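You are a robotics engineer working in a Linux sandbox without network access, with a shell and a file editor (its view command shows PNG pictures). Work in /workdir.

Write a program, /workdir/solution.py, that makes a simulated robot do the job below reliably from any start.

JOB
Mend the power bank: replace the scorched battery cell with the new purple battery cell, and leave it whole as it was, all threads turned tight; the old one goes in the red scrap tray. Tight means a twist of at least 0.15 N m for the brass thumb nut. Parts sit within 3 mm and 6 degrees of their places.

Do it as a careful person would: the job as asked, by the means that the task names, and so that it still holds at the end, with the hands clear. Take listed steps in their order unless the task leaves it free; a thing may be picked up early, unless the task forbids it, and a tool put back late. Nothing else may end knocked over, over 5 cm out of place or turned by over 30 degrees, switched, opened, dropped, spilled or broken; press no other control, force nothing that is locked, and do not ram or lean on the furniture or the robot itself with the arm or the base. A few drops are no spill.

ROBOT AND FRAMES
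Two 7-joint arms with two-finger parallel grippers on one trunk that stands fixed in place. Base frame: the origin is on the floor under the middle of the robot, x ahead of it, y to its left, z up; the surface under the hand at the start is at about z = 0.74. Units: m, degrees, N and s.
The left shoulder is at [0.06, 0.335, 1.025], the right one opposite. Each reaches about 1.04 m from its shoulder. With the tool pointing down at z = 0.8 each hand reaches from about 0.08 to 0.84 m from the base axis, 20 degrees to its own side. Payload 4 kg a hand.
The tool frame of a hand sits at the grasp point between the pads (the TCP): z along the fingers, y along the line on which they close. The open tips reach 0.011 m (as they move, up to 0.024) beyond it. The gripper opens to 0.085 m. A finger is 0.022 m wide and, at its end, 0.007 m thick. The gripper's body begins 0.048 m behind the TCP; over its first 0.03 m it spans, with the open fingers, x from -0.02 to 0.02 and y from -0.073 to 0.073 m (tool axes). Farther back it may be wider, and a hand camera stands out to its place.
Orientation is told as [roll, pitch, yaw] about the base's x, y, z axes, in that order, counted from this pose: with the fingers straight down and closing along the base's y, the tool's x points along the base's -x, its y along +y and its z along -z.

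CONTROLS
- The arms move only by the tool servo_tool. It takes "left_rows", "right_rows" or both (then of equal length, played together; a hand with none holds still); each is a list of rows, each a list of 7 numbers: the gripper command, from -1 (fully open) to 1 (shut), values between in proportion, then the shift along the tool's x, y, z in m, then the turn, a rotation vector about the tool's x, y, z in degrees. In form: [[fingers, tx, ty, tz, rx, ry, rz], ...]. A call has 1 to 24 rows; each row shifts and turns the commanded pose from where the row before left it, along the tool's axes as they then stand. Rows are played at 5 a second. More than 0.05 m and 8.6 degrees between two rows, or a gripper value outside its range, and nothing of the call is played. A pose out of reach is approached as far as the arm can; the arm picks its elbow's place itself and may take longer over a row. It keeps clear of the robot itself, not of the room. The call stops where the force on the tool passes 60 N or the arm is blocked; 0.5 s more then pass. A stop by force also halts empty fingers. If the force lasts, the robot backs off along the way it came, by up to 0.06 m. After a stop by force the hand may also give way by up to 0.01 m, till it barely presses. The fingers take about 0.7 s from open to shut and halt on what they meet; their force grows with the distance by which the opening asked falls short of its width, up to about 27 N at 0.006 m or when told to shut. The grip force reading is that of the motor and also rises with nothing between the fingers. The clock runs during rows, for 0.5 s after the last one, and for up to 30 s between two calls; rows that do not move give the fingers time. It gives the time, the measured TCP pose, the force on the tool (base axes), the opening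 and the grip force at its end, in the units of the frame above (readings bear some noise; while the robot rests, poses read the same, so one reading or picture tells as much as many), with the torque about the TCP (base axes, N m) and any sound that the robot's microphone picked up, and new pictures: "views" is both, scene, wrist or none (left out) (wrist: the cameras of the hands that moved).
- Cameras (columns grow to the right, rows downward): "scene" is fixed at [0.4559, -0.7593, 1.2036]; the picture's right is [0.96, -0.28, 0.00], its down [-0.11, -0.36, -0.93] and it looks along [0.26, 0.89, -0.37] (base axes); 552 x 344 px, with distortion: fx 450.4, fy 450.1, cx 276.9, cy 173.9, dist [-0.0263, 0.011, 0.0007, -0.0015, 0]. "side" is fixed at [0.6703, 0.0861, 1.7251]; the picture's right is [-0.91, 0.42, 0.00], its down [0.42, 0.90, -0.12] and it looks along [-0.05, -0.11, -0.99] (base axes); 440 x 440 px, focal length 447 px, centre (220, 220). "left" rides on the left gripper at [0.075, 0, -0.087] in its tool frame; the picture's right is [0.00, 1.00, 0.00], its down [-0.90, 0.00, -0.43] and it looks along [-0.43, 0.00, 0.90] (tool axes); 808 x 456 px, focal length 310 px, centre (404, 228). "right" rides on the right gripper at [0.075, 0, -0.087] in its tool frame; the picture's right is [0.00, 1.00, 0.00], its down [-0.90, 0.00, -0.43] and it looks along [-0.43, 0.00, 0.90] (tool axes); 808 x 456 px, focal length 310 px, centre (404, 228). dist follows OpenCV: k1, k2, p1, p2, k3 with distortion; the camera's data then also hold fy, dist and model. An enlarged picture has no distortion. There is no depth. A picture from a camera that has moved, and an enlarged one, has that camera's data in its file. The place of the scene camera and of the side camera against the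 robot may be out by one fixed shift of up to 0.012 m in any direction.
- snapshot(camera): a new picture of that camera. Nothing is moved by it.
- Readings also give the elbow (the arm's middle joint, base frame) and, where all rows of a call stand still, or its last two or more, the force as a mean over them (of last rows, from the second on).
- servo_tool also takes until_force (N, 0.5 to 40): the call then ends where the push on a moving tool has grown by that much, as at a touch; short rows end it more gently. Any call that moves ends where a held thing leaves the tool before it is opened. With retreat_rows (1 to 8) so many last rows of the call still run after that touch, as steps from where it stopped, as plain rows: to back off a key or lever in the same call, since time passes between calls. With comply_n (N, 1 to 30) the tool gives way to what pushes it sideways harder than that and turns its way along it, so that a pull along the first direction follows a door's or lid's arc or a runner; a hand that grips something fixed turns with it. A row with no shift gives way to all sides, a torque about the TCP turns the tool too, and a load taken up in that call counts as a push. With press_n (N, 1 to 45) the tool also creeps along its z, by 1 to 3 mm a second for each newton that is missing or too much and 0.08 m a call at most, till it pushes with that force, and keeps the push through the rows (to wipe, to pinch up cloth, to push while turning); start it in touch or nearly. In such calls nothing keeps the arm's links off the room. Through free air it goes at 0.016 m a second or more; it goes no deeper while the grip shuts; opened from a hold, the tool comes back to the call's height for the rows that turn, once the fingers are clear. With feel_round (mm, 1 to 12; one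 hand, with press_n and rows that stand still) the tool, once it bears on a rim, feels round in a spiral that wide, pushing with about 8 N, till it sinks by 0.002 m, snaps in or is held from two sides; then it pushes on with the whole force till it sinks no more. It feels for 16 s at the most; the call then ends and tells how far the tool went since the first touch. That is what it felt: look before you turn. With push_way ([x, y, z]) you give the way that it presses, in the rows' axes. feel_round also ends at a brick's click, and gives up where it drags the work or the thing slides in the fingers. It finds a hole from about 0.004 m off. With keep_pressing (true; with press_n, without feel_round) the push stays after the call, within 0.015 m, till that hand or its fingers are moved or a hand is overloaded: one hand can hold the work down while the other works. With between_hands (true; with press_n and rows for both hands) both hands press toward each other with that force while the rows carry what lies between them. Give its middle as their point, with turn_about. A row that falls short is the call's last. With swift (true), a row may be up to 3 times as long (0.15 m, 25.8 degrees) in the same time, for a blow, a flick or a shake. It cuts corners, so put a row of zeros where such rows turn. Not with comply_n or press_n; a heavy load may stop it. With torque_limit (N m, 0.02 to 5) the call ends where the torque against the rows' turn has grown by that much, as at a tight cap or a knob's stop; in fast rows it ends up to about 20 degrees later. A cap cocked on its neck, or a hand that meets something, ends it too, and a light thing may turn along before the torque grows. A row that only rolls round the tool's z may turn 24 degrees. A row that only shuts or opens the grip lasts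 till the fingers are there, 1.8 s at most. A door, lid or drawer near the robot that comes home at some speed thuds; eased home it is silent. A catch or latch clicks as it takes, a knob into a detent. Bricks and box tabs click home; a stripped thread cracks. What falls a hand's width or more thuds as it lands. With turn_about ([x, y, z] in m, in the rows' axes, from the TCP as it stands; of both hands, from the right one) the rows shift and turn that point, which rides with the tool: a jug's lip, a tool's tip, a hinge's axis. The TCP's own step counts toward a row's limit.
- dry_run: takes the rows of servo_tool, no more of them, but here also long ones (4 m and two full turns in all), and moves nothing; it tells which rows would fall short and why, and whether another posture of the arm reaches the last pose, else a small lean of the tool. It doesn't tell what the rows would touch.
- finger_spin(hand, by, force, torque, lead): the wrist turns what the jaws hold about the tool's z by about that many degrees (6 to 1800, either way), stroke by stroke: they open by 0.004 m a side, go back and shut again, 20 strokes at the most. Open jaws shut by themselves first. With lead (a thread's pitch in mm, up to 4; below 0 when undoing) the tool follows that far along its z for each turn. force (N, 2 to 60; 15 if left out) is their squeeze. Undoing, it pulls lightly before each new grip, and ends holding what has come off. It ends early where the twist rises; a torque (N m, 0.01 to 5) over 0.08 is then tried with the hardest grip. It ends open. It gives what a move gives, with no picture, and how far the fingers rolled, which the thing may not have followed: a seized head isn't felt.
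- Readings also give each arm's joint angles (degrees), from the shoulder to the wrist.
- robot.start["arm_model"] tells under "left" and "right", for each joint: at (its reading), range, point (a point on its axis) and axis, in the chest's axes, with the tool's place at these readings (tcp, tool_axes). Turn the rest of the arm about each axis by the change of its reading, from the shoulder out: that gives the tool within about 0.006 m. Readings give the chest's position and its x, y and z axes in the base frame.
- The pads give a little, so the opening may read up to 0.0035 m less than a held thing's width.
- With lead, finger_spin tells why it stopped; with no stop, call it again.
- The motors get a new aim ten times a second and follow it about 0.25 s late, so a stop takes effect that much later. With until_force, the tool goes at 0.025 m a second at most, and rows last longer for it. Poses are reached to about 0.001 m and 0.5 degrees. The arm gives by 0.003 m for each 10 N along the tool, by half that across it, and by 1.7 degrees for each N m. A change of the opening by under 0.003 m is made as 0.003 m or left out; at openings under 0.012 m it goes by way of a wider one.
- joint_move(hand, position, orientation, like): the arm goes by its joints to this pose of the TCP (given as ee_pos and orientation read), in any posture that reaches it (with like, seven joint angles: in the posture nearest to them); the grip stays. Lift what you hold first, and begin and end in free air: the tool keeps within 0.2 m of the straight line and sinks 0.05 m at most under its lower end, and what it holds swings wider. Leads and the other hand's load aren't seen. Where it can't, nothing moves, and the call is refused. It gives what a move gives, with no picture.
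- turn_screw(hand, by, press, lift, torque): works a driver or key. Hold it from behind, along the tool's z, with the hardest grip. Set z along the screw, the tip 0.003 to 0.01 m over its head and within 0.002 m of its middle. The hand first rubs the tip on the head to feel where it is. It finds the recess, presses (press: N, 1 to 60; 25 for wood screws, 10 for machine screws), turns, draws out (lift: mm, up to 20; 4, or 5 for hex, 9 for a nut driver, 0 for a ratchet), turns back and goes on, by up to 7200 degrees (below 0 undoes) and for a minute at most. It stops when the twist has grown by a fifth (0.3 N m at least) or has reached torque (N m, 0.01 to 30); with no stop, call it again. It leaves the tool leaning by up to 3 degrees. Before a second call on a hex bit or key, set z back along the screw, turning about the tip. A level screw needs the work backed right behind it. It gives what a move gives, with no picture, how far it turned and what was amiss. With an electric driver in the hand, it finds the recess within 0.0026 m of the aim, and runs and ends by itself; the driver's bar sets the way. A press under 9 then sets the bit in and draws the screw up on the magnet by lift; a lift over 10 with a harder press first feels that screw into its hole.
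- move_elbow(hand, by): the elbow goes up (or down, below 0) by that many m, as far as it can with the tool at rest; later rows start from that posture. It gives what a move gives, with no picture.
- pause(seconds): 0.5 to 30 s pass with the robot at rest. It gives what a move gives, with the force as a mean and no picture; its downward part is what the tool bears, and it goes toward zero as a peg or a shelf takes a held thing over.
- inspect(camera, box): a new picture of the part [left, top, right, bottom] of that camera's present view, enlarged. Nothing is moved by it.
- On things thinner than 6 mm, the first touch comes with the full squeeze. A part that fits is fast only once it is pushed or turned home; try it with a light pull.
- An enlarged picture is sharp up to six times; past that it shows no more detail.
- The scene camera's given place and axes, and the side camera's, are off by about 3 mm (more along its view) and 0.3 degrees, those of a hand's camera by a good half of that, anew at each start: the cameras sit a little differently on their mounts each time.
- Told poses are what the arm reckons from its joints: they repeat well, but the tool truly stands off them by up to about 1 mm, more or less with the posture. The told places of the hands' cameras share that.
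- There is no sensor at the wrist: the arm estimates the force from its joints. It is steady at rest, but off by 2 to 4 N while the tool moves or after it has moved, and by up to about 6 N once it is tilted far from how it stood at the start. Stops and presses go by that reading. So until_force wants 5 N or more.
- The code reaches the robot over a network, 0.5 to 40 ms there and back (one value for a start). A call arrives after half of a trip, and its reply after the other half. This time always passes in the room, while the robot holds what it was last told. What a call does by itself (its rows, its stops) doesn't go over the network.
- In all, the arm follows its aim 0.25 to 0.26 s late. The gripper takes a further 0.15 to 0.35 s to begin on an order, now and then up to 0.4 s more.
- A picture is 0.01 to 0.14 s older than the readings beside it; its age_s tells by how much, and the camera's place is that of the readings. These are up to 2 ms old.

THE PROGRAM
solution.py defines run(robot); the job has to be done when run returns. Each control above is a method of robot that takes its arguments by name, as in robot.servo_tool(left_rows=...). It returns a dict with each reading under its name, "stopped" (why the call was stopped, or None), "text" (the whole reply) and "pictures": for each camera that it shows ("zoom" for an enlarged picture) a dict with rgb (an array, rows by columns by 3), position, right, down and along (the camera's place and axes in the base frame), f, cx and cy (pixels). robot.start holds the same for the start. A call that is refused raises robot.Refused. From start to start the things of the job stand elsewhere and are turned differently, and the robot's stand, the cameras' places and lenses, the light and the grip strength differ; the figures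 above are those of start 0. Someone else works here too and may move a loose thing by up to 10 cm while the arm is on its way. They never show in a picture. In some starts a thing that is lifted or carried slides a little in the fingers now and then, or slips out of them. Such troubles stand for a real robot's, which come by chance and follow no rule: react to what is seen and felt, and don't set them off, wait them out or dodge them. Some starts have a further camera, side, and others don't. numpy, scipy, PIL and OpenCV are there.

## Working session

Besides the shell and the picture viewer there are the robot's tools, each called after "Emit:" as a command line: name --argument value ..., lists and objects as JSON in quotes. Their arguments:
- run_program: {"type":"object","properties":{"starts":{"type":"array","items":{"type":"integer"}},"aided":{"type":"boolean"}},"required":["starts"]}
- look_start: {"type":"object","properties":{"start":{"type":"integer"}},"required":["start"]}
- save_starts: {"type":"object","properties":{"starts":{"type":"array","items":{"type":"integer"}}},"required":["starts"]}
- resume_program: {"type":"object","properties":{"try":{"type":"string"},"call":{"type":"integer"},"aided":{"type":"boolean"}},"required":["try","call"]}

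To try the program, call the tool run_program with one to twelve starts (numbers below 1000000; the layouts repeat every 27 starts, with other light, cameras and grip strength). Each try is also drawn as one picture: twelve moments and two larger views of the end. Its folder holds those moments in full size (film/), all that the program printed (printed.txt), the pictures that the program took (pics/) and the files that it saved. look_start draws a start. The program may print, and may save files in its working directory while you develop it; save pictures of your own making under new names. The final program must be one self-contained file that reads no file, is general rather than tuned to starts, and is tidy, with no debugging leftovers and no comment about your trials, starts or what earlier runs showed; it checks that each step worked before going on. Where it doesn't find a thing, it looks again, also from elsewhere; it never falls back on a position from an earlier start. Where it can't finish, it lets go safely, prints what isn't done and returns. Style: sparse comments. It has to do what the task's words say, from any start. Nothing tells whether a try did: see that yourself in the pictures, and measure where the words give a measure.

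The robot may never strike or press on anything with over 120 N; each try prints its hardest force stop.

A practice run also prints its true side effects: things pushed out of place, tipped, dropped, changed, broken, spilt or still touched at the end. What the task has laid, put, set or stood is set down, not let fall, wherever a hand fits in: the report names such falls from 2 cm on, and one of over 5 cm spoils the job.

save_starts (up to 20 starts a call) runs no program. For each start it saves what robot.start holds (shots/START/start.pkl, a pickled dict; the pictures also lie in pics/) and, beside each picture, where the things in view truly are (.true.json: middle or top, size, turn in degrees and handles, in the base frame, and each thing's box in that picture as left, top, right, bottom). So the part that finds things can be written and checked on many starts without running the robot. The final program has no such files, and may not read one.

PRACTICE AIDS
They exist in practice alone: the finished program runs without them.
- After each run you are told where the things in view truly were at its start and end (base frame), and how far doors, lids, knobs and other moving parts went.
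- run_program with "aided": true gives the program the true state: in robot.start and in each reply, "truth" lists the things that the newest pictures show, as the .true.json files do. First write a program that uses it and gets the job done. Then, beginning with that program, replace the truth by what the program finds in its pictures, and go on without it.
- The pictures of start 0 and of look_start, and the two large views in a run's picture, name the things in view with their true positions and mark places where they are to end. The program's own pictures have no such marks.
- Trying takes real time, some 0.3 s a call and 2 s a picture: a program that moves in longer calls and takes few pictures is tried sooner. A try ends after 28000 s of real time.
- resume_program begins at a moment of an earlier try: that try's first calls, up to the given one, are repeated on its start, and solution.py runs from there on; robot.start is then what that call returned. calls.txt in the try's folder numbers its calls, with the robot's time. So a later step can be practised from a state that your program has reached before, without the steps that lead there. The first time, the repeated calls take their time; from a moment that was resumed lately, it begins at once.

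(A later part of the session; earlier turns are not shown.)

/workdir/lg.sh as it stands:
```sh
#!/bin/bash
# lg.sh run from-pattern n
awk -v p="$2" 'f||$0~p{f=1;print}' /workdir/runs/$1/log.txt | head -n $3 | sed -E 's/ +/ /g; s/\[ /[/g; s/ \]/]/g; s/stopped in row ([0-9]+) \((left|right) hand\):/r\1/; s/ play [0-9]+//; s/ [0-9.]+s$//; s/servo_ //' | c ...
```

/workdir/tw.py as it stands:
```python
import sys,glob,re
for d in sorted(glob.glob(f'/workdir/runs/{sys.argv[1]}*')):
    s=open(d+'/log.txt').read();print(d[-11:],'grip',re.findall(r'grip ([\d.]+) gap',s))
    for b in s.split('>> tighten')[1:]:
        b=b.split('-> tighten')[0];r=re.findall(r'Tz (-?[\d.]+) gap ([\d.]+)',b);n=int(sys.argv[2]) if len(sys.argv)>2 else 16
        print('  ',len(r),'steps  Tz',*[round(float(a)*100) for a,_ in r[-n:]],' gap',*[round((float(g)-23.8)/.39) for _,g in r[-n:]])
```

```bash
cd /workdir; ./lg.sh 028_start118 '>> put_on retainer' 75 190
```

```text
[252 592.8] >> put_on retainer
[252 592.8] >> bring_home retainer
[252 592.8] >> choose_grip retainer
[252 592.8] grip -11.4 right [0. 0. 23.81 180. 0. 90.] 35
[252 592.8] >> close_on retainer
[252 592.8] >> choose_grip retainer
[252 592.8] grip -11.4 right [0. 0. 23.81 180. 0. 90.] 35
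[253 594.9] R 1 [654.3 -92.7 831.3] [0.2, 11.5, 91.1] F [0.4, 2.0, -4.5] gap 34.9 q7 -105.7 
[254 600.2] R 24 [589.5 -42.5 850.2] [-0.3, -0.4, -92.2] F [0.1, 1.8, -3.5] gap 34.9 q7 51.2 
[255 601.0] R 1 [589.4 -41.4 850.5] [-0.6, -0.2, -90.0] F [-0.6, 1.2, -3.6] gap 34.9 q7 53.3 
[257 601.0] fit#85 retainer pic [42, 43] score 0.29 [589.2 -37.58 777.99 -0.05 0.55 0.1] moved [0.76 3.26 0.22 0.01 -0.01 0.04]
[257 601.0] !! close_on the retainer is not where it was
[257 601.0] !! bring_home the retainer is not where it was
[257 601.0] !! put_on the retainer is not where it was
[257 601.0] >> recover
[257 601.0] >> review
[258 604.6] R 14 [623.9 -108.7 978.4] [-4.8, 11.4, 179.3] F [-1.9, 1.4, -4.2] gap 34.9 q7 -19.0 
[259 606.1] R 1 [623.8 -108.9 978.2] [-4.8, 11.4, 179.3] F [-1.9, 1.5, -4.2] gap 85.3 q7 -19.0 
[260 606.1] fit#86 bank pic [44] score 0.75 [653.39 -89.87 744.94 0.17 0.2 0.68] moved [-1.2 -0.76 -0.06 0.17 0.2 0.03]
[260 606.1] fit#87 tray pic [44] score 1.00 [740.79 66.16 740.68 0.63 0.41 11.92] moved [1.96 3.76 -0.5 0.32 0.19 0.52]
[260 606.1] fit#88 cradle pic [44] score 0.98 [723.67 -289.1 747.42 0.07 -0.05 -0.03] moved [0.27 0.48 2.42 0.07 -0.05 -0.17]
[260 606.1] fit#89 cover pic [44] score 1.00 [580.64 -10.01 745.31 0.03 0.02 0.13] moved [0.17 0.07 0.31 0.03 0.02 0.04]
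[260 606.1] fit#90 retainer pic [44] score 0.54 [589.89 -41.12 777.82 -0.06 0.55 0.05] moved [1.45 -0.29 0.04 0. -0.01 -0.01]
[260 606.1] fit#91 board pic [44] score 0.87 [720.05 -81.33 744.29 -0.01 0.02 -0.02] moved [0.37 0.11 -0.71 -0.01 0.02 -0.08]
[260 606.1] fit#92 nut pic [44] score 0.82 [652.46 -281.06 745.62 -0.01 0.02 5.62] moved [0.12 0.18 0.62 -0.01 0.02 7.28]
[260 606.1] fit#93 nut pic [44] score 0.85 [652.3 101.94 743.68 -0.04 -0.01 -10.45] moved [0.1 0.66 -1.32 -0.04 -0.01 -2.99]
[260 606.1] >> put_on retainer
[260 606.1] >> bring_home retainer
[260 606.1] >> choose_grip retainer
[260 606.1] grip -11.3 right [0. 0. 23.81 180. 0. 90.] 35
[260 606.1] >> close_on retainer
[260 606.1] >> choose_grip retainer
[260 606.1] grip -11.3 right [0. 0. 23.81 180. 0. 90.] 35
[261 609.1] R 1 [623.8 -108.9 978.2] [-4.8, 11.4, 179.3] F [-1.8, 1.6, -4.1] gap 35.3 q7 -19.0 
[262 612.5] R 14 [590.4 -41.3 850.5] [-0.2, -0.1, -90.1] F [-0.5, 0.7, -3.4] gap 35.3 q7 52.9 
[264 612.5] fit#94 retainer pic [45, 46] score 0.29 [588.98 -37.05 778.84 -0.03 0.55 0.11] moved [-0.91 4.07 1.02 0.03 -0. 0.06]
[264 612.5] !! close_on the retainer is not where it was
[264 612.5] !! bring_home the retainer is not where it was
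[264 612.5] !! put_on the retainer is not where it was
[264 612.5] >> recover
[264 612.5] >> review
[265 616.2] R 14 [623.2 -108.7 978.] [-4.7, 11.4, 179.5] F [-1.1, 1.8, -3.7] gap 35.3 q7 -18.2 
[266 617.7] R 1 [623.5 -108.9 978.] [-4.6, 11.4, 179.4] F [-0.5, 1.3, -3.1] gap 85.3 q7 -18.3 
[267 617.7] fit#95 bank pic [47] score 0.77 [653.23 -89.95 745.06 0.1 0.32 0.58] moved [-0.16 -0.08 0.06 0.1 0.32 -0.1]
[267 617.7] fit#96 tray pic [47] score 0.98 [740.87 66.15 740.34 0.79 0.49 11.85] moved [0.07 -0.02 -0.35 0.16 0.08 -0.07]
[267 617.7] fit#97 cradle pic [47] score 0.98 [723.26 -289.33 747.6 0.08 -0.06 -0.] moved [-0.42 -0.23 2.6 0.08 -0.06 0.03]
[267 617.7] fit#98 cover pic [47] score 1.00 [580.56 -10.01 745.21 0.05 0.02 0.03] moved [-0.08 -0.01 0.21 0.05 0.02 -0.1]
[267 617.7] fit#99 retainer pic [47] score 0.57 [589.83 -41.14 778.04 -0.06 0.55 -0.02] moved [-0.06 -0.02 0.23 -0. 0. -0.07]
[267 617.7] fit#100 board pic [47] score 0.87 [719.81 -81.53 744.8 -0.01 0.02 0.03] moved [-0.24 -0.2 -0.2 -0.01 0.02 0.05]
[267 617.7] fit#101 nut pic [47] score 0.82 [652.07 -281.27 745.61 -0.01 0.02 4.65] moved [-0.41 -0.17 0.61 -0.01 0.02 -0.97]
[267 617.7] fit#102 nut pic [47] score 0.85 [652.34 101.32 744.53 -0.02 0. -9.46] moved [0.15 -0.6 -0.47 -0.02 0. 0.99]
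[267 617.7] >> put_on retainer
[267 617.7] >> bring_home retainer
[267 617.7] >> choose_grip retainer
[267 617.7] grip -10.4 right [0. 0. 23.81 180. 0. 90.] 35
[267 617.7] >> close_on retainer
[267 617.7] >> choose_grip retainer
[267 617.7] grip -10.4 right [0. 0. 23.81 180. 0. 90.] 35
[268 620.9] R 1 [623.5 -108.9 978.] [-4.6, 11.4, 179.4] F [-0.5, 1.3, -3.0] gap 34.9 q7 -18.3 
[269 624.2] R 14 [590. -41.6 850.6] [-0.3, -0.1, -90.0] F [1.0, 1.4, -2.5] gap 34.9 q7 53.6 
[271 624.2] fit#103 retainer pic [48, 49] score 0.11 [589.03 -42.1 778.25 -0.05 0.55 0.13] moved [-0.81 -0.96 0.2 0.01 -0. 0.15]
[271 624.2] !! close_on the retainer is not where it was
[271 624.2] !! bring_home the retainer is not where it was
[271 624.2] !! put_on the retainer is not where it was
[271 624.2] >> recover
[271 624.2] >> review
[272 628.0] R 14 [623.9 -109. 978.3] [-4.6, 10.9, 179.5] F [-1.5, 3.9, -2.9] gap 34.9 q7 -18.5 
[273 629.3] R 1 [623.6 -108.8 978.2] [-4.5, 11.3, 179.5] F [-0.4, 3.0, -2.7] gap 85.3 q7 -18.7 
[274 629.3] fit#104 bank pic [50] score 0.71 [653.55 -89.75 745.09 0.08 0.19 0.64] moved [0.32 0.2 0.09 0.08 0.19 0.06]
[274 629.3] fit#105 tray pic [50] score 1.00 [741.01 66.36 740.44 0.9 0.52 11.93] moved [0.18 0.17 0.1 0.11 0.03 0.08]
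[274 629.3] fit#106 cradle pic [50] score 0.98 [723.56 -289.21 747.14 0.06 -0.03 0.11] moved [0.3 0.12 2.14 0.06 -0.03 0.12]
[274 629.3] fit#107 cover pic [50] score 1.00 [580.73 -9.79 745.37 0.1 0.03 0.06] moved [0.17 0.22 0.37 0.1 0.03 0.03]
[274 629.3] fit#108 retainer pic [50] score 0.54 [590.02 -40.97 778.08 -0.06 0.54 0.02] moved [0.18 0.17 0.04 -0. -0.01 0.04]
[274 629.3] fit#109 board pic [50] score 0.83 [719.98 -81.32 744.76 0. 0.02 -0.07] moved [0.17 0.21 -0.24 0. 0.02 -0.1]
[274 629.3] fit#110 nut pic [50] score 0.80 [652.23 -281.03 745.24 -0. 0.02 5.67] moved [0.18 0.22 0.24 -0. 0.02 1.02]
```

```bash
cd /workdir && ls -l --time-style=full-iso solution.py src/h_job.py | cut -c30-; for d in runs/028_* runs/027_* runs/025_*; do echo $d $(stat -c %y $d/printed.txt | cut -c1-19) $(ls -tr $d/pics | head -1 | xargs -I{} stat -c %y $d/pics/{} | cut -c1-19); done; nproc; uptime
```

```text
5 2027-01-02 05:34:56.971703718 +0000 solution.py
3 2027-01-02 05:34:56.955189298 +0000 src/h_job.py
runs/028_start108 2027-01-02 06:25:17 1970-01-01 00:00:00
runs/028_start118 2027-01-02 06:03:23 1970-01-01 00:00:00
runs/028_start119 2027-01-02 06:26:35 1970-01-01 00:00:00
runs/028_start120 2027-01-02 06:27:40 1970-01-01 00:00:00
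runs/028_start122 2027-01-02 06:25:22 1970-01-01 00:00:00
runs/028_start124 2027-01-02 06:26:05 1970-01-01 00:00:00
runs/028_start125 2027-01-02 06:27:20 1970-01-01 00:00:00
runs/028_start126 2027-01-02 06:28:41 1970-01-01 00:00:00
runs/028_start128 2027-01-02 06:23:20 1970-01-01 00:00:00
runs/028_start132 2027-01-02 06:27:56 1970-01-01 00:00:00
runs/028_start133 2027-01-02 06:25:30 1970-01-01 00:00:00
runs/028_start134 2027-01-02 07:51:45 1970-01-01 00:00:00
runs/027_start29 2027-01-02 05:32:13 1970-01-01 00:00:00
runs/027_start30 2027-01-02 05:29:42 1970-01-01 00:00:00
runs/027_start31 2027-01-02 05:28:34 1970-01-01 00:00:00
runs/027_start33 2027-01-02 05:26:58 1970-01-01 00:00:00
runs/027_start35 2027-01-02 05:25:25 1970-01-01 00:00:00
runs/027_start40 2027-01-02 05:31:42 1970-01-01 00:00:00
runs/027_start46 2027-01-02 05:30:53 1970-01-01 00:00:00
runs/027_start50 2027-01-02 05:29:06 1970-01-01 00:00:00
runs/025_start28 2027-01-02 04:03:20 1970-01-01 00:00:00
runs/025_start36 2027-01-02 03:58:00 1970-01-01 00:00:00
runs/025_start42 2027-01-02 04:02:41 1970-01-01 00:00:00
runs/025_start49 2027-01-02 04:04:19 1970-01-01 00:00:00
2
 21:19:15 up 1 day,  3:40,  0 users,  load average: 0.34, 0.09, 0.02
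```

```bash
cd /workdir && ./lg.sh 028_start118 '>> take_off retainer' 60 190
```

```text
[171 444.5] >> take_off retainer
[171 444.5] >> close_on retainer
[171 444.5] >> choose_grip retainer
[171 444.5] grip 7.4 right [0. 0. 23.81 180. 0. 90.] 35
[172 446.0] R 1 [722. -81.5 820.] [-0.1, 0.1, -179.5] F [0.4, 1.1, -4.3] gap 34.0 q7 -14.3 
[173 449.4] R 14 [654.7 -90.6 842.] [0.3, 0.1, -89.6] F [0.3, 1.7, -1.5] gap 34.0 q7 71.2 
[175 449.4] fit#52 bank pic [25, 26] score 0.87 [654.72 -90.94 745.47 -0.13 0.05 -0.07] moved [0.3 -0.88 0.47 -0.13 0.05 -0.02]
[176 451.1] R 3 [654.3 -91.4 816.2] [0.2, 0.1, -89.7] F [0.1, 1.1, -1.4] gap 34.0 q7 71.2 
[177 452.0] R 2 [654.7 -91.1 816.6] [0.2, 0.1, -89.7] F [-0.3, 1.5, -1.6] gap 34.0 q7 71.2 
[178 454.3] R 9 {'until_force': 6} [655.2 -91. 791.8] [0.2, 0.1, -89.7] F [0.5, 2.2, -2.6] gap 34.0 q7 71.2 
[179 455.6] R 1 [655.1 -91. 791.8] [0.2, 0.1, -89.7] F [0.0, 2.0, -2.5] gap 23.9 q7 71.2 
[180 457.1] R 5 [655. -90.9 804.9] [0.2, 0.1, -89.7] F [-0.7, 2.3, -5.2] gap 23.9 q7 71.1 
[180 457.1] >> park right
[180 457.1] >> set_down right
[181 458.3] R 3 [655.2 -90.5 826.5] [0.2, 0.1, -89.7] F [1.0, 1.7, -4.2] gap 23.9 q7 70.9 
[182 460.5] R 13 [595.5 -253.2 826.7] [0.1, -0.1, -89.7] F [-0.8, 3.5, -2.7] gap 0.0 q7 85.0 r8 the held thing left the tool; the commanded pose is now the measured one 
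[182 460.5] !! set_down the retainer slipped from the fingers
[182 460.5] !! park the retainer slipped from the fingers
[182 460.5] !! take_off the retainer slipped from the fingers
[182 460.5] >> recover
[183 461.6] R 1 [595.4 -253.2 826.7] [0.1, -0.1, -89.7] F [-1.0, 3.4, -2.9] gap 10.1 q7 85.0 
[184 462.9] R 4 [596. -253.4 877.] [0.2, -0.1, -89.7] F [0.4, 2.5, -4.6] gap 10.1 q7 84.5 
[184 462.9] >> review
[185 466.3] R 14 [624.6 -107.5 979.4] [-4.6, 11.2, 179.6] F [0.1, 0.6, -3.4] gap 10.1 q7 -8.5 
[186 468.0] R 1 [624.4 -108.6 978.9] [-4.6, 11.1, 179.6] F [0.5, 0.9, -3.3] gap 85.3 q7 -8.4 
[187 468.0] >> find retainer
[187 468.0] fit#53 retainer pic [27] score 0.33 [537.03 -55.45 747.02 -0.02 0.08 0.07] moved [-118.07 35.63 2.02 -0.02 0.08 -0.23]
[187 468.0] fit#54 retainer pic [27] score 0.56 [586.72 -42.21 766.49 -0.02 -0.02 0.04] moved [-68.31 48.61 -1.26 -0.02 -0.02 -0.26]
[188 481.8] R 4 [549.5 -65.7 979.4] [-5.6, 10.5, 179.4] F [0.6, 1.0, -2.8] gap 85.3 q7 -15.6 
[189 481.8] fit#55 retainer pic [28] score 0.60 [588.26 -43.51 766.02 -0.04 -0.03 0.01] moved [1.54 -1.3 -0.48 -0.02 -0. -0.02]
[189 481.8] fit#56 retainer pic [28] score 0.00 [585.56 -43.51 766.01 -0.04 -0.03 -1.7] moved [-2.7 0. 0. 0. 0. -1.71]
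[189 481.8] fit#57 retainer pic [27] score 0.50 [588.2 -41.71 771.96 -0.03 -0.02 0.02] moved [-66.83 49.1 -1.29 -0.03 -0.02 -0.28]
[189 481.8] fit#58 retainer pic [28] score 0.56 [588.33 -42.6 770.09 -0.05 -0.02 0.04] moved [0.13 -0.9 -1.87 -0.02 0. 0.02]
[189 481.8] fit#59 retainer pic [28] score 0.00 [585.63 -42.61 770.09 -0.05 -0.02 -1.67] moved [-2.7 0. 0. 0. 0. -1.71]
[189 481.8] fit#60 retainer pic [27] score 0.55 [589.86 -41.15 778.15 -0.02 -0.02 0.02] moved [-65.16 49.65 -0.6 -0.02 -0.02 -0.28]
[189 481.8] fit#61 retainer pic [28] score 0.50 [588.5 -40.84 777.84 -0.02 -0.01 0.06] moved [-1.36 0.31 -0.31 -0. 0. 0.04]
[189 481.8] fit#62 retainer pic [28] score 0.50 [588.44 -40.84 777.79 -0.06 0.56 0.06] moved [-0.06 0. -0.05 -0.04 0.57 -0.]
[189 481.8] fit#63 bank pic [27] score 0.71 [653.82 -90.15 745.11 0.07 0.1 0.03] moved [-0.91 0.79 0.11 0.07 0.1 0.11]
[189 481.8] fit#64 tray pic [27] score 1.00 [740.42 65.63 741.3 0.35 0.29 11.77] moved [3.64 -0.06 -3.7 0.35 0.29 0.22]
[189 481.8] fit#65 cradle pic [27] score 0.98 [723.4 -289.58 746.67 0.07 -0.05 0.13] moved [0.1 0.39 1.67 0.07 -0.05 0.17]
[189 481.8] fit#66 cover pic [27] score 1.00 [580.47 -10.08 745.49 0.07 0.02 0.09] moved [-1.01 0.39 0.49 0.07 0.02 0.07]
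[189 481.8] fit#67 board pic [27] score 0.84 [719.67 -81.44 744.84 0. 0. 0.06] moved [-1.12 -0.23 -0.16 0. 0. 0.07]
[189 481.8] fit#68 nut pic [27] score 0.80 [652.33 -281.24 745.36 -0.02 0. -1.66] moved [-1.08 0.25 0.36 -0.02 0. 2.62]
[189 481.8] fit#69 nut pic [27] score 0.82 [652.12 101.3 744.79 -0.03 0. -7.46] moved [-1.34 0.03 -0.21 -0.03 0. -11.49]
[189 481.8] fit#70 new cell pic [27] score 0.76 [759.27 -185.95 756.18 0.81 0. 135.69] moved [0.09 0.29 1.88 0.81 0. -0.15]
[189 481.8] >> take_off retainer
[189 481.8] >> find_scorched_cell
[190 498.0] R 6 [607.3 -97.9 846.5] [-4.7, 11.2, 179.6] F [-1.1, 2.0, -2.0] gap 85.3 q7 -5.2 
[191 498.0] fit#71 bank pic [29] score 0.86 [654.14 -90.07 745.46 -0.11 0.19 0.03] moved [0.33 0.08 0.46 -0.11 0.19 -0.]
[191 498.0] >> scrap_cell
[191 498.0] >> pull_cell scorched cell
[191 498.0] >> press_bank right
[192 504.2] R 1 [607.2 -97.8 846.8] [-4.7, 11.2, 179.6] F [-1.1, 2.0, -2.0] gap 28.8 q7 -5.2 
[193 507.5] R 14 [654.2 -153.7 822.8] [0.1, 42.0, -90.0] F [-2.6, 0.1, -4.0] gap 28.8 q7 106.1 
[194 507.5] fit#72 bank pic [30] score 0.80 [654.54 -91.22 744.53 -0.11 -0.04 0.09] moved [0.4 -1.15 -0.47 -0.11 -0.04 0.06]
[195 509.1] R 3 [655.4 -155.2 795.1] [0.1, 42.0, -89.7] F [-1.8, -1.4, -3.9] gap 28.8 q7 107.8 
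[196 510.0] R 2 [654. -154. 794.6] [0.1, 42.0, -89.7] F [-2.4, -1.4, -3.6] gap 28.8 q7 107.9 
[197 510.9] R 2 [654.8 -154.3 794.6] [0.0, 42.0, -89.6] F [-2.2, -0.9, -4.0] gap 28.8 q7 107.8 
[197 510.9] >> lower
[198 513.4] R 9 {'until_force': 6} [654.8 -154.6 773.3] [0.0, 42.0, -89.7] F [-1.1, 0.4, -2.9] gap 28.8 q7 108.9 r9 TOUCH 
```

```bash
cd /workdir && cat rv.py; ls runs/028_start118/pics | sed -n 50,60p; python rv.py 028_start118 53 60
```

```text
"""rv.py RUN ids... : overlay recorded fits (id suffix 'r' = refit with the present code)"""
exec(open('/workdir/dev.py').read())
def shapes(filled): return {'mat':mat_shape(),'bank':base_shape(filled),'tray':tray_shape(),'cradle':cradle_shape(),'cover':cover_shape(),'retainer':retainer_shape(),'board':board_shape(),'nut':nut_shape(),'scorched cell':cell_shape('brown'),'new cell':cell_shape('purple'),'?':fingertip_shape(85.2)}
def unpack(L):
    out=[]
    for n,sol,P in L:
        s=Shape();s.solids=sol;out.append((s,P))
    return out
def record(run,i):
    r=pickle.load(open(f'/workdir/runs/{run}/fits.pkl','rb'))[i]
    files=[f for f in sorted(glob.glob(f'/workdir/runs/{run}/pics/*.png'),key=lambda f:int(f.split('/')[-1].split('_')[0])) if '/000_' not in f]
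    r['V']=[View(load(files[k-1]),c,unpack(b)) for k,c,b in r['views']];r['shape']=shapes(r['filled'])[r['name']];r['O']=unpack(r['others'])
    for n in r.get('on',[]): r['shape']=r['shape'].carrying(shapes(())[n],np.array([0,0,DIVIDER_Z+6*(n=='board')])*MM)
    return r
def refit(r): return fit(r['shape'],r['T0'],r['V'],r['play'],r['swing'],r['slack'],others=r['O'],taken=r['taken'])
if __name__=='__main__':
    ims=[];run=None
    for a in sys.argv[1:]:
        if '_' in a: run=a;continue
        r=record(run,int(a.rstrip('r')));T,s=refit(r) if a[-1]=='r' else (r['T'],r['score'])
        print(run,a,r['name'],round(s,2),sh(T))
        for v in r['V']:
            v.blockers+=r['O'];im=draw(v,[(r['shape'],T)],900/v.size[0]);cv2.putText(im,f"{run[-7:]} {a} {r['name']} {s:.2f}",(5,20),0,.6,(255,255,0),2);ims.append(im)
    save(ims,cols=min(2,len(ims)))
187_right.png
191_right.json
191_right.png
192_zoom.json
192_zoom.png
203_zoom.json
203_zoom.png
207_right.json
207_right.png
208_zoom.json
208_zoom.png
028_start118 53 retainer 0.33 [537.03 -55.45 747.02  -0.02   0.08   0.07]
028_start118 60 retainer 0.55 [589.86 -41.15 778.15  -0.02  -0.02   0.02]
```

View /tmp/m.png

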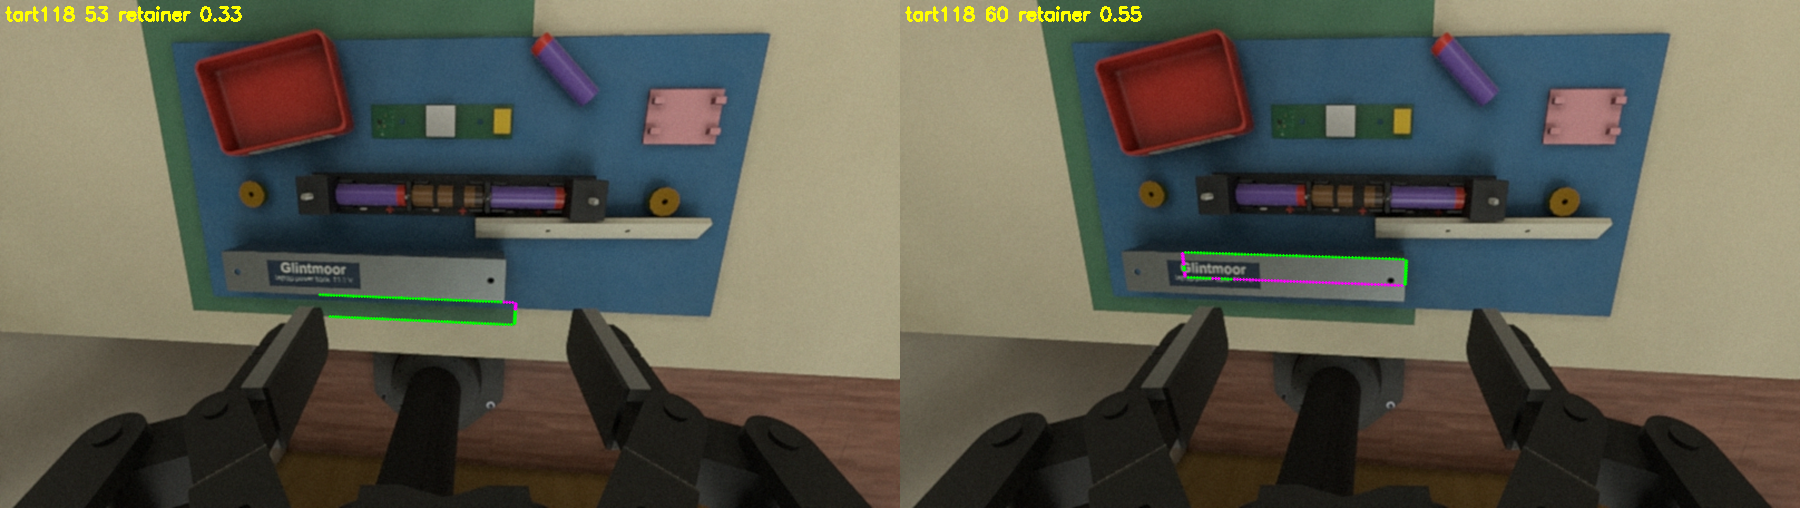

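```bash
cd /workdir && grep -n "spots" runs/028_start126/log.txt | cut -c1-250; ./lg.sh 028_start126 '>> take_off board' 62 170 | grep -v ">> choose"
```

```text
51:[  28   83.4]    spots {'cover': array([478.66, -28.01,  -0.12]), 'retainer': array([491.21, 227.97,  -0.12]), 'board': array([618.85,  59.69,  -0.12]), 'nut': array([555.26, 251.83,  -0.12])} 2.7s
268:[ 187  439.6]    spots {'retainer': array([487.21, 227.98,  -0.12])} 0.1s
[160 401.4] >> take_off board
[160 401.4] >> close_on board
[160 401.4] grip 7.4 left [0. -0. 24.87 180. 0. -0.] 37
[161 402.9] L 1 [479.2 -16.5 831.6] [0.0, -0.1, -89.9] F [0.1, 1.2, -1.7] gap 37.1 q7 -114.8 
[162 406.2] L 14 [556.2 60. 848.6] [-0.1, 0.1, 179.9] F [-0.8, 1.1, -2.0] gap 37.1 q7 -29.1 
[164 406.2] fit#41 bank pic [21, 22] score 0.75 [554.64 59.77 745.76 0.23 0.08 -0.08] moved [-0.36 -0.37 0.76 0.23 0.08 -0.08]
[165 408.0] L 3 [555.3 59.5 823.1] [-0.2, 0.1, 179.5] F [-0.5, -0.9, -0.6] gap 37.1 q7 -28.8 
[166 408.9] L 2 [555.3 59.6 823.4] [-0.2, 0.1, -180.0] F [-0.2, -0.6, -1.3] gap 37.1 q7 -29.3 
[167 409.9] L 2 [554.8 59.9 824.5] [-0.2, 0.1, -180.0] F [0.3, -0.5, -1.1] gap 37.1 q7 -29.2 
[168 412.2] L 9 {'until_force': 6} [555.1 60.3 798.5] [-0.2, 0.1, -180.0] F [0.4, -0.2, -0.6] gap 37.1 q7 -29.2 
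[169 413.6] L 1 [555.1 59.7 799.5] [-0.1, 0.1, -179.9] F [-0.2, 1.1, 0.4] gap 25.9 q7 -29.2 
[170 414.9] L 4 [555.1 59.3 806.2] [-0.2, 0.1, -180.0] F [0.2, 1.2, -0.7] gap 25.9 q7 -29.3 
[170 414.9] >> park left
[170 414.9] >> set_down left
[171 416.1] L 3 [554.9 59.3 810.6] [-0.2, 0.1, -180.0] F [-1.2, 0.6, -1.5] gap 25.9 q7 -29.3 
[172 418.2] L 8 [619.2 59.9 799.4] [-0.2, 0.1, -180.0] F [0.7, -0.3, -0.7] gap 25.9 q7 -26.2 
[172 418.2] >> lower
[173 419.7] L 10 {'until_force': 6} [619.7 60.4 788.9] [0.2, 0.4, -179.9] F [-0.8, -0.3, 0.7] gap 25.9 q7 -26.1 r5 TOUCH 
[173 419.7] -> lower 19.03
[173 419.7] !! set_down something is in the way of the board
[173 419.7] !! park something is in the way of the board
[173 419.7] !! take_off something is in the way of the board
[173 419.7] >> recover
[173 419.7] >> park left
[173 419.7] >> set_down left
[174 420.9] L 3 [619.9 59.7 799.1] [-0.1, 0.0, -179.9] F [0.1, -0.3, -0.9] gap 25.9 q7 -26.2 
[175 422.8] L 7 [662.4 58.8 798.6] [-0.2, -0.3, 179.8] F [0.7, -0.4, 0.0] gap 25.9 q7 -24.2 
[175 422.8] >> lower
[176 425.4] L 10 {'until_force': 6} [662.3 59.1 770.8] [-0.2, -0.1, 179.8] F [0.2, 1.0, -0.4] gap 25.9 q7 -24.2 r10 TOUCH 
[176 425.4] -> lower 0.93
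[177 426.5] L 1 [662.3 59. 770.7] [-0.2, -0.1, 179.9] F [0.9, -0.2, -1.1] gap 36.8 q7 -24.2 
[178 428.0] L 4 [662.8 59.1 820.7] [-0.2, -0.1, 179.9] F [0.7, 0.1, 0.8] gap 36.8 q7 -24.2 
[179 428.0] fit#42 board pic [23] score 0.89 [662.53 59.09 745.69 0.23 0.26 -0.23] moved [0.28 -0.09 0.69 0.23 0.26 -0.11]
[179 428.0] >> review
[180 430.2] L 7 [529.9 84.8 980.] [5.9, 10.3, -179.5] F [0.4, 0.0, -1.2] gap 36.8 q7 -27.6 
[181 431.6] L 1 [529.9 84.9 979.5] [5.9, 10.2, -179.5] F [0.3, -0.1, -1.7] gap 84.8 q7 -27.6 
[182 431.6] fit#43 bank pic [24] score 0.96 [554.5 60.03 745.83 -0.04 -0.15 0.04] moved [-0.14 0.26 0.83 -0.04 -0.15 0.12]
[182 431.6] fit#44 tray pic [24] score 0.82 [637.09 248.17 749.41 -0.27 -0.04 -0.24] moved [0.26 -2.04 0.16 -0.32 -0.13 -0.15]
[182 431.6] fit#45 cradle pic [24] score 0.98 [624.7 -141.04 745.58 -0.09 -0.01 -0.09] moved [-0.96 -1.74 0.58 -0.09 -0.01 -0.18]
[182 431.6] fit#46 cover pic [24] score 0.98 [478.03 -28.41 744.85 -0.17 -0.02 0.26] moved [-0.47 -0.1 -0.15 -0.17 -0.02 0.17]
[182 431.6] fit#47 board pic [24] score 0.83 [661.36 58.83 746.99 -0.03 0.08 -0.31] moved [-1.17 -0.27 1.99 -0.03 0.08 -0.08]
[182 431.6] fit#48 nut pic [24] score 0.95 [553.23 -133.58 742.95 0.04 0.01 -14.25] moved [-0.86 -2.42 -2.05 0.04 0.01 -2.89]
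[182 431.6] fit#49 nut pic [24] score 0.90 [554.75 253.08 742.93 -0.02 0. 7.27] moved [0.44 0.99 -2.07 -0.02 0. 0.06]
[182 431.6] fit#50 new cell pic [24] score 0.00 [623.04 -57.51 753.96 -1.04 0.01 127.37] moved [8.63 -3.31 -0.34 -1.04 0.01 4.35]
[182 431.6] >> find new cell
[183 435.5] L 10 [440.3 400.1 980.3] [0.0, -0.2, 179.8] F [0.2, -0.9, -0.4] gap 84.8 q7 12.5 
[184 438.2] R 10 [589.7 -89. 978.4] [-5.4, 10.8, 179.5] F [0.3, -0.7, 0.2] gap 50.6 q7 -13.5 
[185 439.6] R 1 [589.7 -89.2 978.3] [-5.4, 10.8, 179.5] F [0.3, -0.7, 0.1] gap 85.1 q7 -13.4 
[186 439.6] fit#51 new cell pic [25] score 0.70 [630.42 -5.43 755.78 -0. -0. -166.18] moved [48.27 -37.88 1.48 -0. -0. 70.8]
[186 439.6] fit#52 new cell pic [25] score 0.70 [630.45 -5.62 756.63 -0. -0. -166.19] moved [0.02 0.19 0.85 0. -0. -0.01]
[187 439.6] fit#53 new cell pic [26] score 0.73 [630.04 -4.82 754.76 0.39 0.06 -166.18] moved [0.21 -0.87 -1.87 0.39 0.06 0.01]
[187 439.6] >> take_off board
[187 439.6] >> take_off retainer
[187 439.6] >> plan_places
[187 439.6] spots {'retainer': array([487.21, 227.98, -0.12])}
[187 439.6] >> close_on retainer
[187 439.6] grip 7.4 left [0. 0. 23.81 180. 0. 90.] 35
[188 444.9] L 1 [440.7 399.7 980.2] [0.0, -0.3, 179.8] F [-0.3, 0.1, -1.7] gap 35.2 q7 12.4 
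[189 447.6] R 10 [441. -401. 979.4] [-0.5, 0.0, -179.9] F [0.8, 0.4, -0.2] gap 85.1 q7 20.5 
[190 451.0] L 14 [554.7 60.1 841.8] [-0.1, 0.0, -90.0] F [0.3, -0.4, -2.0] gap 35.2 q7 -106.4 
```

```bash
cd /workdir && ./lg.sh 028_start126 '>> scrap_cell' 75 170 | grep -v ">> choose"
```

```text
[209 475.1] >> scrap_cell
[209 475.1] >> pull_cell scorched cell
[210 486.0] L 11 [440.1 400.5 980.5] [-0.2, -0.1, -180.0] F [-0.6, 0.7, -0.6] gap 84.8 q7 9.8 
[210 486.0] >> press_bank right
[211 487.5] R 1 [441.4 -400.5 979.3] [-0.4, 0.0, -179.8] F [0.9, -1.4, -0.4] gap 29.1 q7 20.3 
[212 491.7] R 18 [554.8 -2.5 824.7] [-0.2, 42.3, -90.1] F [1.8, -2.5, 1.8] gap 29.1 q7 114.3 
[213 491.7] fit#57 bank pic [32] score 0.83 [554.87 59.95 745.73 0.1 0. 0.3] moved [0.42 -0.03 0.73 0.1 0. 0.27]
[214 493.2] R 3 [555.5 -2.5 796.7] [0.1, 42.7, -89.3] F [2.6, -1.3, 2.0] gap 29.1 q7 117.8 
[215 494.2] R 2 [554.9 -3.8 795.3] [-0.1, 41.7, -89.4] F [2.4, -0.7, 0.1] gap 29.1 q7 116.7 
[215 494.2] >> lower
[216 496.6] R 9 {'until_force': 6} [554.8 -3.9 774.2] [0.0, 41.7, -89.4] F [0.3, -1.7, 1.0] gap 29.1 q7 118.6 r9 TOUCH 
[216 496.6] -> lower 1.23
[217 498.1] R 5 [554.9 -4. 774.1] [0.1, 41.8, -89.3] F [-1.2, -2.9, 7.5] gap 29.1 q7 118.9 
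[217 498.1] >> close_on scorched cell
[217 498.1] grip 7.4 left [0. 1.13 18.67 180. 6. 90.] 28
[218 499.8] L 1 [440.1 399.7 980.6] [-0.2, -0.1, 180.0] F [0.7, 0.9, -0.9] gap 28.5 q7 9.7 
[219 503.2] L 14 [554.4 65.8 825.1] [-0.2, -5.6, -89.7] F [1.4, -0.8, -0.2] gap 28.5 q7 -102.9 
[221 503.2] fit#58 bank pic [33, 34] score 0.82 [554.64 60.09 745.73 -0.05 -0.06 0.07] moved [-0.23 0.14 0.73 -0.05 -0.06 -0.23]
[222 504.9] L 3 [554.7 64.1 800.6] [-0.2, -5.6, -89.8] F [0.4, -0.2, 0.1] gap 28.5 q7 -102.1 
[223 507.2] L 9 {'until_force': 6} [554.2 61.5 775.5] [-0.2, -5.6, -89.8] F [-0.2, 0.1, -0.7] gap 28.5 q7 -101.6 
[224 508.4] L 1 [554.7 61.4 775.7] [-0.1, -5.6, -89.8] F [2.2, -0.2, -0.9] gap 17.9 q7 -101.6 
[225 510.7] L 11 [554.9 61.3 790.6] [-0.1, -5.7, -89.8] F [-0.8, -1.3, -1.5] gap 17.9 q7 -102.0 r9 the force on the tool passed its limit at 60 N (the readings are from a
[225 510.7] text: heard: pop | stops so far: 1, the hardest at 60 N
[226 511.8] L 1 [554.6 61.4 790.] [-0.1, -5.6, -89.8] F [0.7, -1.7, -1.0] gap 28.2 q7 -101.9 
[226 511.8] text: stops so far: 1, the hardest at 60 N
[226 511.8] !! pull_cell the left arm was stopped: r9 the force on the tool passed its limit at 60 N (the readings are from after the stop); the commanded pose is now the
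[226 511.8] !! scrap_cell the left arm was stopped: r9 the force on the tool passed its limit at 60 N (the readings are from after the stop); the commanded pose is now th
[226 511.8] >> recover
[227 513.3] L 4 [555.2 61.1 840.3] [-0.1, -5.6, -89.8] F [1.0, -0.4, -1.6] gap 28.2 q7 -103.5 
[227 513.3] text: stops so far: 1, the hardest at 60 N
[228 514.6] R 4 [554.6 -4. 824.3] [0.0, 41.9, -89.6] F [0.5, -2.1, -1.7] gap 29.1 q7 113.4 
[228 514.6] text: stops so far: 1, the hardest at 60 N
[228 514.6] >> review
[229 515.8] R 3 [555.2 -4.3 834.3] [0.0, 41.9, -89.6] F [1.3, -1.5, -0.4] gap 29.1 q7 112.2 
[229 515.8] text: stops so far: 1, the hardest at 60 N
[230 519.5] R 15 [438.9 -401.1 981.4] [-0.4, 0.0, 179.6] F [0.5, -0.6, 0.3] gap 29.1 q7 19.7 
[230 519.5] text: stops so far: 1, the hardest at 60 N
[231 522.9] L 14 [529.3 85.1 979.2] [5.6, 10.7, -179.4] F [1.3, 1.9, -0.5] gap 28.2 q7 -30.3 
[231 522.9] text: stops so far: 1, the hardest at 60 N
[232 524.6] L 1 [529.4 85.3 978.8] [5.6, 10.6, -179.3] F [1.5, 1.8, -0.5] gap 85.1 q7 -30.3 
[232 524.6] text: stops so far: 1, the hardest at 60 N
[233 524.6] >> find scorched cell
[233 524.6] fit#59 scorched cell pic [35] score 0.34 [554.37 59.37 753.9 0.01 0. 3.76] moved [-0.5 -0.89 -0.4 0.01 0. 3.57]
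[233 524.6] fit#60 scorched cell pic [35] score 0.39 [553.28 59.64 755.26 0.01 0. 0.28] moved [-1.07 0.34 1.36 0. 0. -3.48]
[234 524.6] fit#61 scorched cell pic [36] score 0.86 [553.86 60.98 763.97 -1.04 0.2 0.01] moved [0.58 1.33 8.71 -1.05 0.2 -0.27]
[234 524.6] fit#62 bank pic [35] score 0.86 [553.9 61.1 745.84 -0.03 -0.13 0.49] moved [-0.74 1.01 0.84 -0.03 -0.13 0.41]
[234 524.6] fit#63 tray pic [35] score 0.59 [637.02 248.67 749.52 -0.32 -0.06 -0.06] moved [-0.08 0.49 0.11 -0.04 -0.02 0.19]
[234 524.6] fit#64 cradle pic [35] score 0.96 [625.09 -140.06 746.02 -0.04 -0.01 0.03] moved [0.39 0.97 1.02 -0.04 -0.01 0.11]
[234 524.6] fit#65 cover pic [35] score 0.99 [478.32 -28.13 744.7 -0.15 -0. 0.36] moved [0.3 0.27 -0.3 -0.15 -0. 0.1]
[234 524.6] fit#66 retainer pic [35] score 1.00 [486.66 228.88 745.23 -0.17 0.14 0.06] moved [-0.17 1.1 0.23 -0.17 0.14 0.08]
[234 524.6] fit#67 board pic [35] score 0.82 [661.34 59.58 747.21 0.06 0.01 -0.11] moved [-0.02 0.75 2.21 0.06 0.01 0.21]
[234 524.6] fit#68 nut pic [35] score 0.95 [553.78 -132.79 743.28 0.03 0.01 -14.72] moved [0.35 0.9 -1.72 0.03 0.01 -0.47]
[234 524.6] fit#69 nut pic [35] score 0.85 [554.68 253.43 743.11 -0.03 -0. 9.9] moved [-0.03 0.36 -1.89 -0.03 -0. 2.64]
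[234 524.6] fit#70 new cell pic [35] score 0.73 [630.24 -6.47 751.89 0.65 0. -166.28] moved [0.2 1.65 -2.41 0.65 0. -0.11]
[234 524.6] >> scrap_cell
[234 524.6] >> pull_cell scorched cell
[235 538.0] L 10 [439.9 400.4 979.4] [0.0, 0.2, -179.9] F [0.1, 0.2, -0.1] gap 85.1 q7 11.0 
[235 538.0] text: stops so far: 1, the hardest at 60 N
[235 538.0] >> press_bank right
[236 542.2] R 18 [554. -2.4 826.9] [0.1, 42.4, -89.7] F [1.2, -1.3, 1.1] gap 29.1 q7 114.6 
[236 542.2] text: stops so far: 1, the hardest at 60 N
[237 542.2] fit#71 bank pic [37] score 0.81 [554.29 60.41 745.41 0.07 -0.03 0.63] moved [0.38 -0.69 0.41 0.07 -0.03 0.14]
[238 543.8] R 3 [554.6 -2.5 798.3] [0.1, 42.4, -89.7] F [1.0, -2.1, 1.1] gap 29.1 q7 117.5 
[238 543.8] text: stops so far: 1, the hardest at 60 N
[239 544.7] R 2 [555.3 -3.2 796.3] [0.1, 42.4, -89.7] F [1.6, -2.7, 1.0] gap 29.1 q7 117.6 
[239 544.7] text: stops so far: 1, the hardest at 60 N
[240 545.7] R 2 [555.4 -3.1 795.4] [0.1, 42.4, -89.7] F [2.0, -2.9, 1.4] gap 29.1 q7 117.7 
[240 545.7] text: stops so far: 1, the hardest at 60 N
[241 546.6] R 2 [555.4 -3. 795.4] [0.1, 42.4, -89.7] F [2.0, -2.9, 1.4] gap 29.1 q7 117.7 
[241 546.6] text: stops so far: 1, the hardest at 60 N
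[241 546.6] >> lower
[242 549.0] R 9 {'until_force': 6} [555.5 -3.4 774.] [0.1, 42.4, -89.7] F [2.2, -2.7, 2.2] gap 29.1 q7 119.7 r9 TOUCH 
[242 549.0] text: stops so far: 1, the hardest at 60 N
[242 549.0] -> lower 1.03
```

```bash
cd /workdir && grep -c "heard: pop" runs/02[578]_*/log.txt | tr '\n' ' '; echo; grep -h -B1 "heard: pop" runs/02[578]_*/log.txt | grep servo | sed -E 's/ +/ /g' | cut -c1-120; grep -ho "heard: [^|]*" runs/02[578]_*/log.txt | sort | uniq -c; python tw.py 028_start134 160 | cut -c1-1100
```

```text
runs/025_start28/log.txt:1 runs/025_start36/log.txt:1 runs/025_start42/log.txt:1 runs/025_start49/log.txt:1 runs/027_start29/log.txt:1 runs/027_start30/log.txt:1 runs/027_start31/log.txt:1 runs/027_start33/log.txt:1 runs/027_start35/log.txt:1 runs/027_start40/log.txt:1 runs/027_start46/log.txt:1 runs/027_start50/log.txt:1 runs/028_start108/log.txt:1 runs/028_start118/log.txt:1 runs/028_start119/log.txt:1 runs/028_start120/log.txt:1 runs/028_start122/log.txt:1 runs/028_start124/log.txt:1 runs/028_start125/log.txt:1 runs/028_start126/log.txt:1 runs/028_start128/log.txt:1 runs/028_start132/log.txt:1 runs/028_start133/log.txt:1 runs/028_start134/log.txt:1 
[ 220 536.7] L servo_ 11 [704.3 61.2 799.4] [0.1, -5.7, -90.0] F [0.0, -0.2, -0.3] gap 18.1 q7 -115.9 
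[ 213 497.6] L servo_ 11 [606.6 110.7 799.5] [0.2, -5.8, -89.9] F [-0.8, -1.5, -1.0] gap 18.0 q7 -97.8 
[ 216 496.8] L servo_ 11 [604.1 111.7 800.4] [-0.3, -6.1, -90.0] F [-0.6, -0.2, -1.4] gap 18.0 q7 -94.7 
[ 220 521.5] L servo_ 11 [654.9 -36.6 800.4] [0.0, -11.8, -90.0] F [-0.3, -0.1, -0.1] gap 18.0 q7 -109.1 
[ 213 487.2] L servo_ 11 [604.7 112. 800.7] [0.0, -6.0, -89.9] F [0.9, -0.1, -0.6] gap 18.0 q7 -99.0 
[ 217 528.1] L servo_ 11 [654.6 61.5 799.9] [0.1, -5.8, -89.9] F [2.9, -0.7, -0.1] gap 17.9 q7 -103.4 
[ 212 509.4] L servo_ 11 [655. -38.8 800.3] [-0.1, -11.9, -89.9] F [2.3, 0.2, -1.4] gap 18.1 q7 -108.8 
[ 216 492.9] L servo_ 11 [604. 60.5 799.1] [0.1, -5.9, -89.8] F [-0.1, -1.7, -2.1] gap 17.9 q7 -102.2 
[ 214 492.5] L servo_ 11 [555.1 -88.7 799.3] [-0.1, -6.0, -89.7] F [0.9, 1.1, -1.1] gap 17.9 q7 -114.8 
[ 223 534.8] L servo_ 11 [653.4 113. 799.3] [-0.1, -6.0, -89.9] F [-3.4, 0.4, -1.3] gap 17.9 q7 -96.4 
[ 212 510.3] L servo_ 11 [653.6 -87.1 798.2] [-0.1, -18.0, -89.4] F [-0.1, -1.1, 1.0] gap 18.2 q7 -109.8 
[ 219 531.8] L servo_ 11 [655.2 61.9 800.4] [0.0, -6.0, -89.8] F [-1.0, 2.3, -1.2] gap 18.0 q7 -101.6 
[ 214 512.3] L servo_ 11 [654.5 -38.6 799.9] [0.2, -11.8, -89.6] F [1.5, -1.5, -0.6] gap 17.9 q7 -113.1 
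[ 208 528.5] L servo_ 11 [655.6 -85.6 799.8] [0.1, -18.0, -90.3] F [-1.4, -0.1, -1.2] gap 18.5 q7 -108.7 
[ 210 504.2] L servo_ 11 [654.1 62.3 801.4] [0.1, -6.0, -90.6] F [-0.6, 0.1, 0.7] gap 18.2 q7 -102.4 
[ 215 516.6] L servo_ 11 [654.9 111.2 799.5] [0.1, -5.8, -89.2] F [-0.5, 0.8, -0.5] gap 17.9 q7 -102.0 
[ 215 496.7] L servo_ 11 [554.6 -39.3 799.6] [0.2, -5.9, -89.9] F [-1.2, -0.7, -2.3] gap 18.0 q7 -110.4 
[ 220 518.0] L servo_ 11 [605.2 -88.5 800. ] [0.3, -6.0, -90.2] F [1.3, 0.6, 0.3] gap 18.3 q7 -114.4 
[ 212 503.6] L servo_ 11 [603.8 -88.5 799.1] [0.0, -6.1, -89.9] F [-0.4, 2.0, -2.1] gap 17.9 q7 -116.3 
[ 225 510.7] L servo_ 11 [554.9 61.3 790.6] [-0.1, -5.7, -89.8] F [-0.8, -1.3, -1.5] gap 17.9 q7 -102.0 stopped in row 9
[ 210 477.3] L servo_ 11 [555.1 110.9 799.4] [-0.3, -6.3, -89.9] F [-1.2, 2.4, -1.6] gap 17.9 q7 -88.5 
[ 213 525.5] L servo_ 11 [704.3 -39.4 798.7] [0.2, -11.9, -90.2] F [2.5, -0.9, -3.3] gap 18.0 q7 -112.9 
[ 213 509.1] L servo_ 11 [606.4 -88.8 799.5] [0.1, -12.0, -89.6] F [-1.5, 0.1, -0.1] gap 18.0 q7 -112.7 
[ 212 490.6] L servo_ 11 [554.8 -38.8 798.7] [0.0, -5.9, -89.8] F [-1.3, -0.4, -1.7] gap 18.1 q7 -109.7 
     23 heard: pop
      1 heard: pop 
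     23 heard: snap
      1 heard: snap 
28_start134 grip ['32.1', '31.8', '0.0', '0.1', '0.1', '32.1', '0.2', '0.1', '0.1', '31.7']
   25 steps  Tz -5 5 4 -4 -4 -6 2 -1 -13 -10 3 -14 2 13 15 24 4 3 2 23 15 11 6 2 29  gap 1 1 1 1 1 1 1 1 1 1 1 1 1 1 1 3 3 3 1 1 1 3 3 1 1
   148 steps  Tz -15 -14 -8 -21 -17 -26 -18 -17 -11 -16 -19 -13 -6 -11 -15 -22 -10 -5 -4 -3 3 0 5 4 10 15 8 1 -20 -20 3 20 24 14 11 18 8 14 -1 1 2 29 4 -13 -16 7 4 -13 -14 -20 16 12 5 -7 5 28 13 2 -26 12 24 4 2 -25 16 7 -8 -15 -9 26 -7 3 -16 -3 14 17 7 -13 -8 9 11 -3 -12 5 21 1 4 -18 6 8 7 -4 4 12 -9 -16 -26 7 5 -11 -19 -8 9 4 -4 -32 -14 3 -10 -15 -14 -10 17 12 -3 -7 13 26 10 0 -16 2 10 -1 -8 0 -4 10 2 -8 12 23 9 -7 -14 23 7 2 -21 1 -5 0 -6 -20 13 2 0 -8  gap 3 3 3 3 3 3 3 3 3 3 3 3 3 3 3 3 1 1 1 3 3 3 3 3 3 3 3 3 1 1 1 1 1 1 1 1 3 3 3 3 1 1 3 3 1 -1 1 3 3 1 1 3 3 1 1 1 3 3 1 1 3 3 3 1 1 3 3 1 -1 1 3 3 1 1 1 3 3 3 1 1 3 3 1 1 3 3 3 1 1 3 3 1 -1 1 3 3 1 1 3 3 3 1 1 3 3 1 1 3 3 3 1 1 1 3 3 1 -1 1 3 3 1 1 3 3 3 1 1 3 3 1 1 3 3 3 1 1 3 3 1 -1 1 3 3 1 1 3 3 3
   148 steps  Tz -18 -19 -25 -21 -20 -16 -16 -4 -9 -13 -19 -21 -18 -11 -7 -10 4 -6 -12 0 -3 2 12 3 -2 -23 9 5 15 12 19 11 23 19 8 10 6 4 5 -8 12 16 4 -3 -15 35 3 1 -17 -1 21 15 -3 -20 16 20 3 -18 -19 13 3 1 -12 -7 0 -3 -11 -25 9 -3 -1 -10 3 18 12 -6 -7 -6 15 2 -13 -17 -15 25 -3 0 -30 1 19 -2 -16 -37 3 10 -3 -18 -8 0 13 -13 -21 13 11 0 -19 -8 14 12 13 -6 14 -9 -2 -4 -12 -18 21 13 0 -13 13 16 8 -14 -24 14 3 -3 0 -7 17 6 -15 -21 10 13 3 -14 -21 5 9 -1 -8 -1 13 9 -10 -22  gap 3 3 3 3 3 3 3 3 3 3 3 3 3 3 3 3 3 3 3 3 3 3 3 3 3 1 -1 1 1 1 1 1 1 1 1 1 3 3 3 1 1 1 3 3 1 1 3 3 1 -1 1 3 3 1 1 3 3 3 1 1 3 3 1 1 1 3 3 1 1 3 3 1 -1 1 1 3 3 1 1 3 3 3 1 1 3 3 1 -1 1 3 3 1 1 3 3 1 1 1 3 3 1 1 3 3 3 1 1 3 3 1 1 1 1 3 3 1 1 3 3 1 -1 1 3 3 1 1 3 3 3 1 1 3 3 1 1 3 3 3 1 1 3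 3 1 -1 1 3 3 1
   131 steps  Tz -24 -36 -18 -28 -12 -11 -12 -19 -22 -18 -23 -19 -14 -5 1 4 4 12 10 -4 1 -7 4 7 -3 -20 0 13 16 13 12 19 21 22 38 13 3 5 -14 -3 17 -2 -1 -12 8 6 -3 -9 -22 22 11 -1 6 0 13 6 -2 -24 9 -13 -2 -12 0 37 20 -2 -10 14 8 -4 -16 -16 24 22 4 6 -12 0 19 1 6 -20 14 14 6 -16 4 37 16 3 -4 -6 13 11 8 -15 33 9 3 -15 -12 20 20 7 -20 10 18 3 -4 -17 14 14 9 -2 -11 10 20 13 5 -22 23 6 0 -11 1 24 24 12 -8 10 25  gap 3 3 3 3 3 3 3 3 3 3 3 3 3 3 3 3 3 3 3 3 3 3 3 3 3 1 -1 1 1 1 1 1 1 1 1 3 3 3 1 -1 1 3 3 1 1 1 3 3 1 1 3 3 1 -1 1 3 3 1 1 3 3 3 1 1 3 3 1 -1 1 3 3 1 1 3 3 3 3 1 1 3 3 1 1 3 3 3 1 1 3 3 1 -1 1 3 3 1 1 3 3 1 -1 1 3 3 1 1 3 3 3 1 1 1 3 3 1 -1 1 3 3 1 1 3 3 3 1 1 3 3 1 1 3
```

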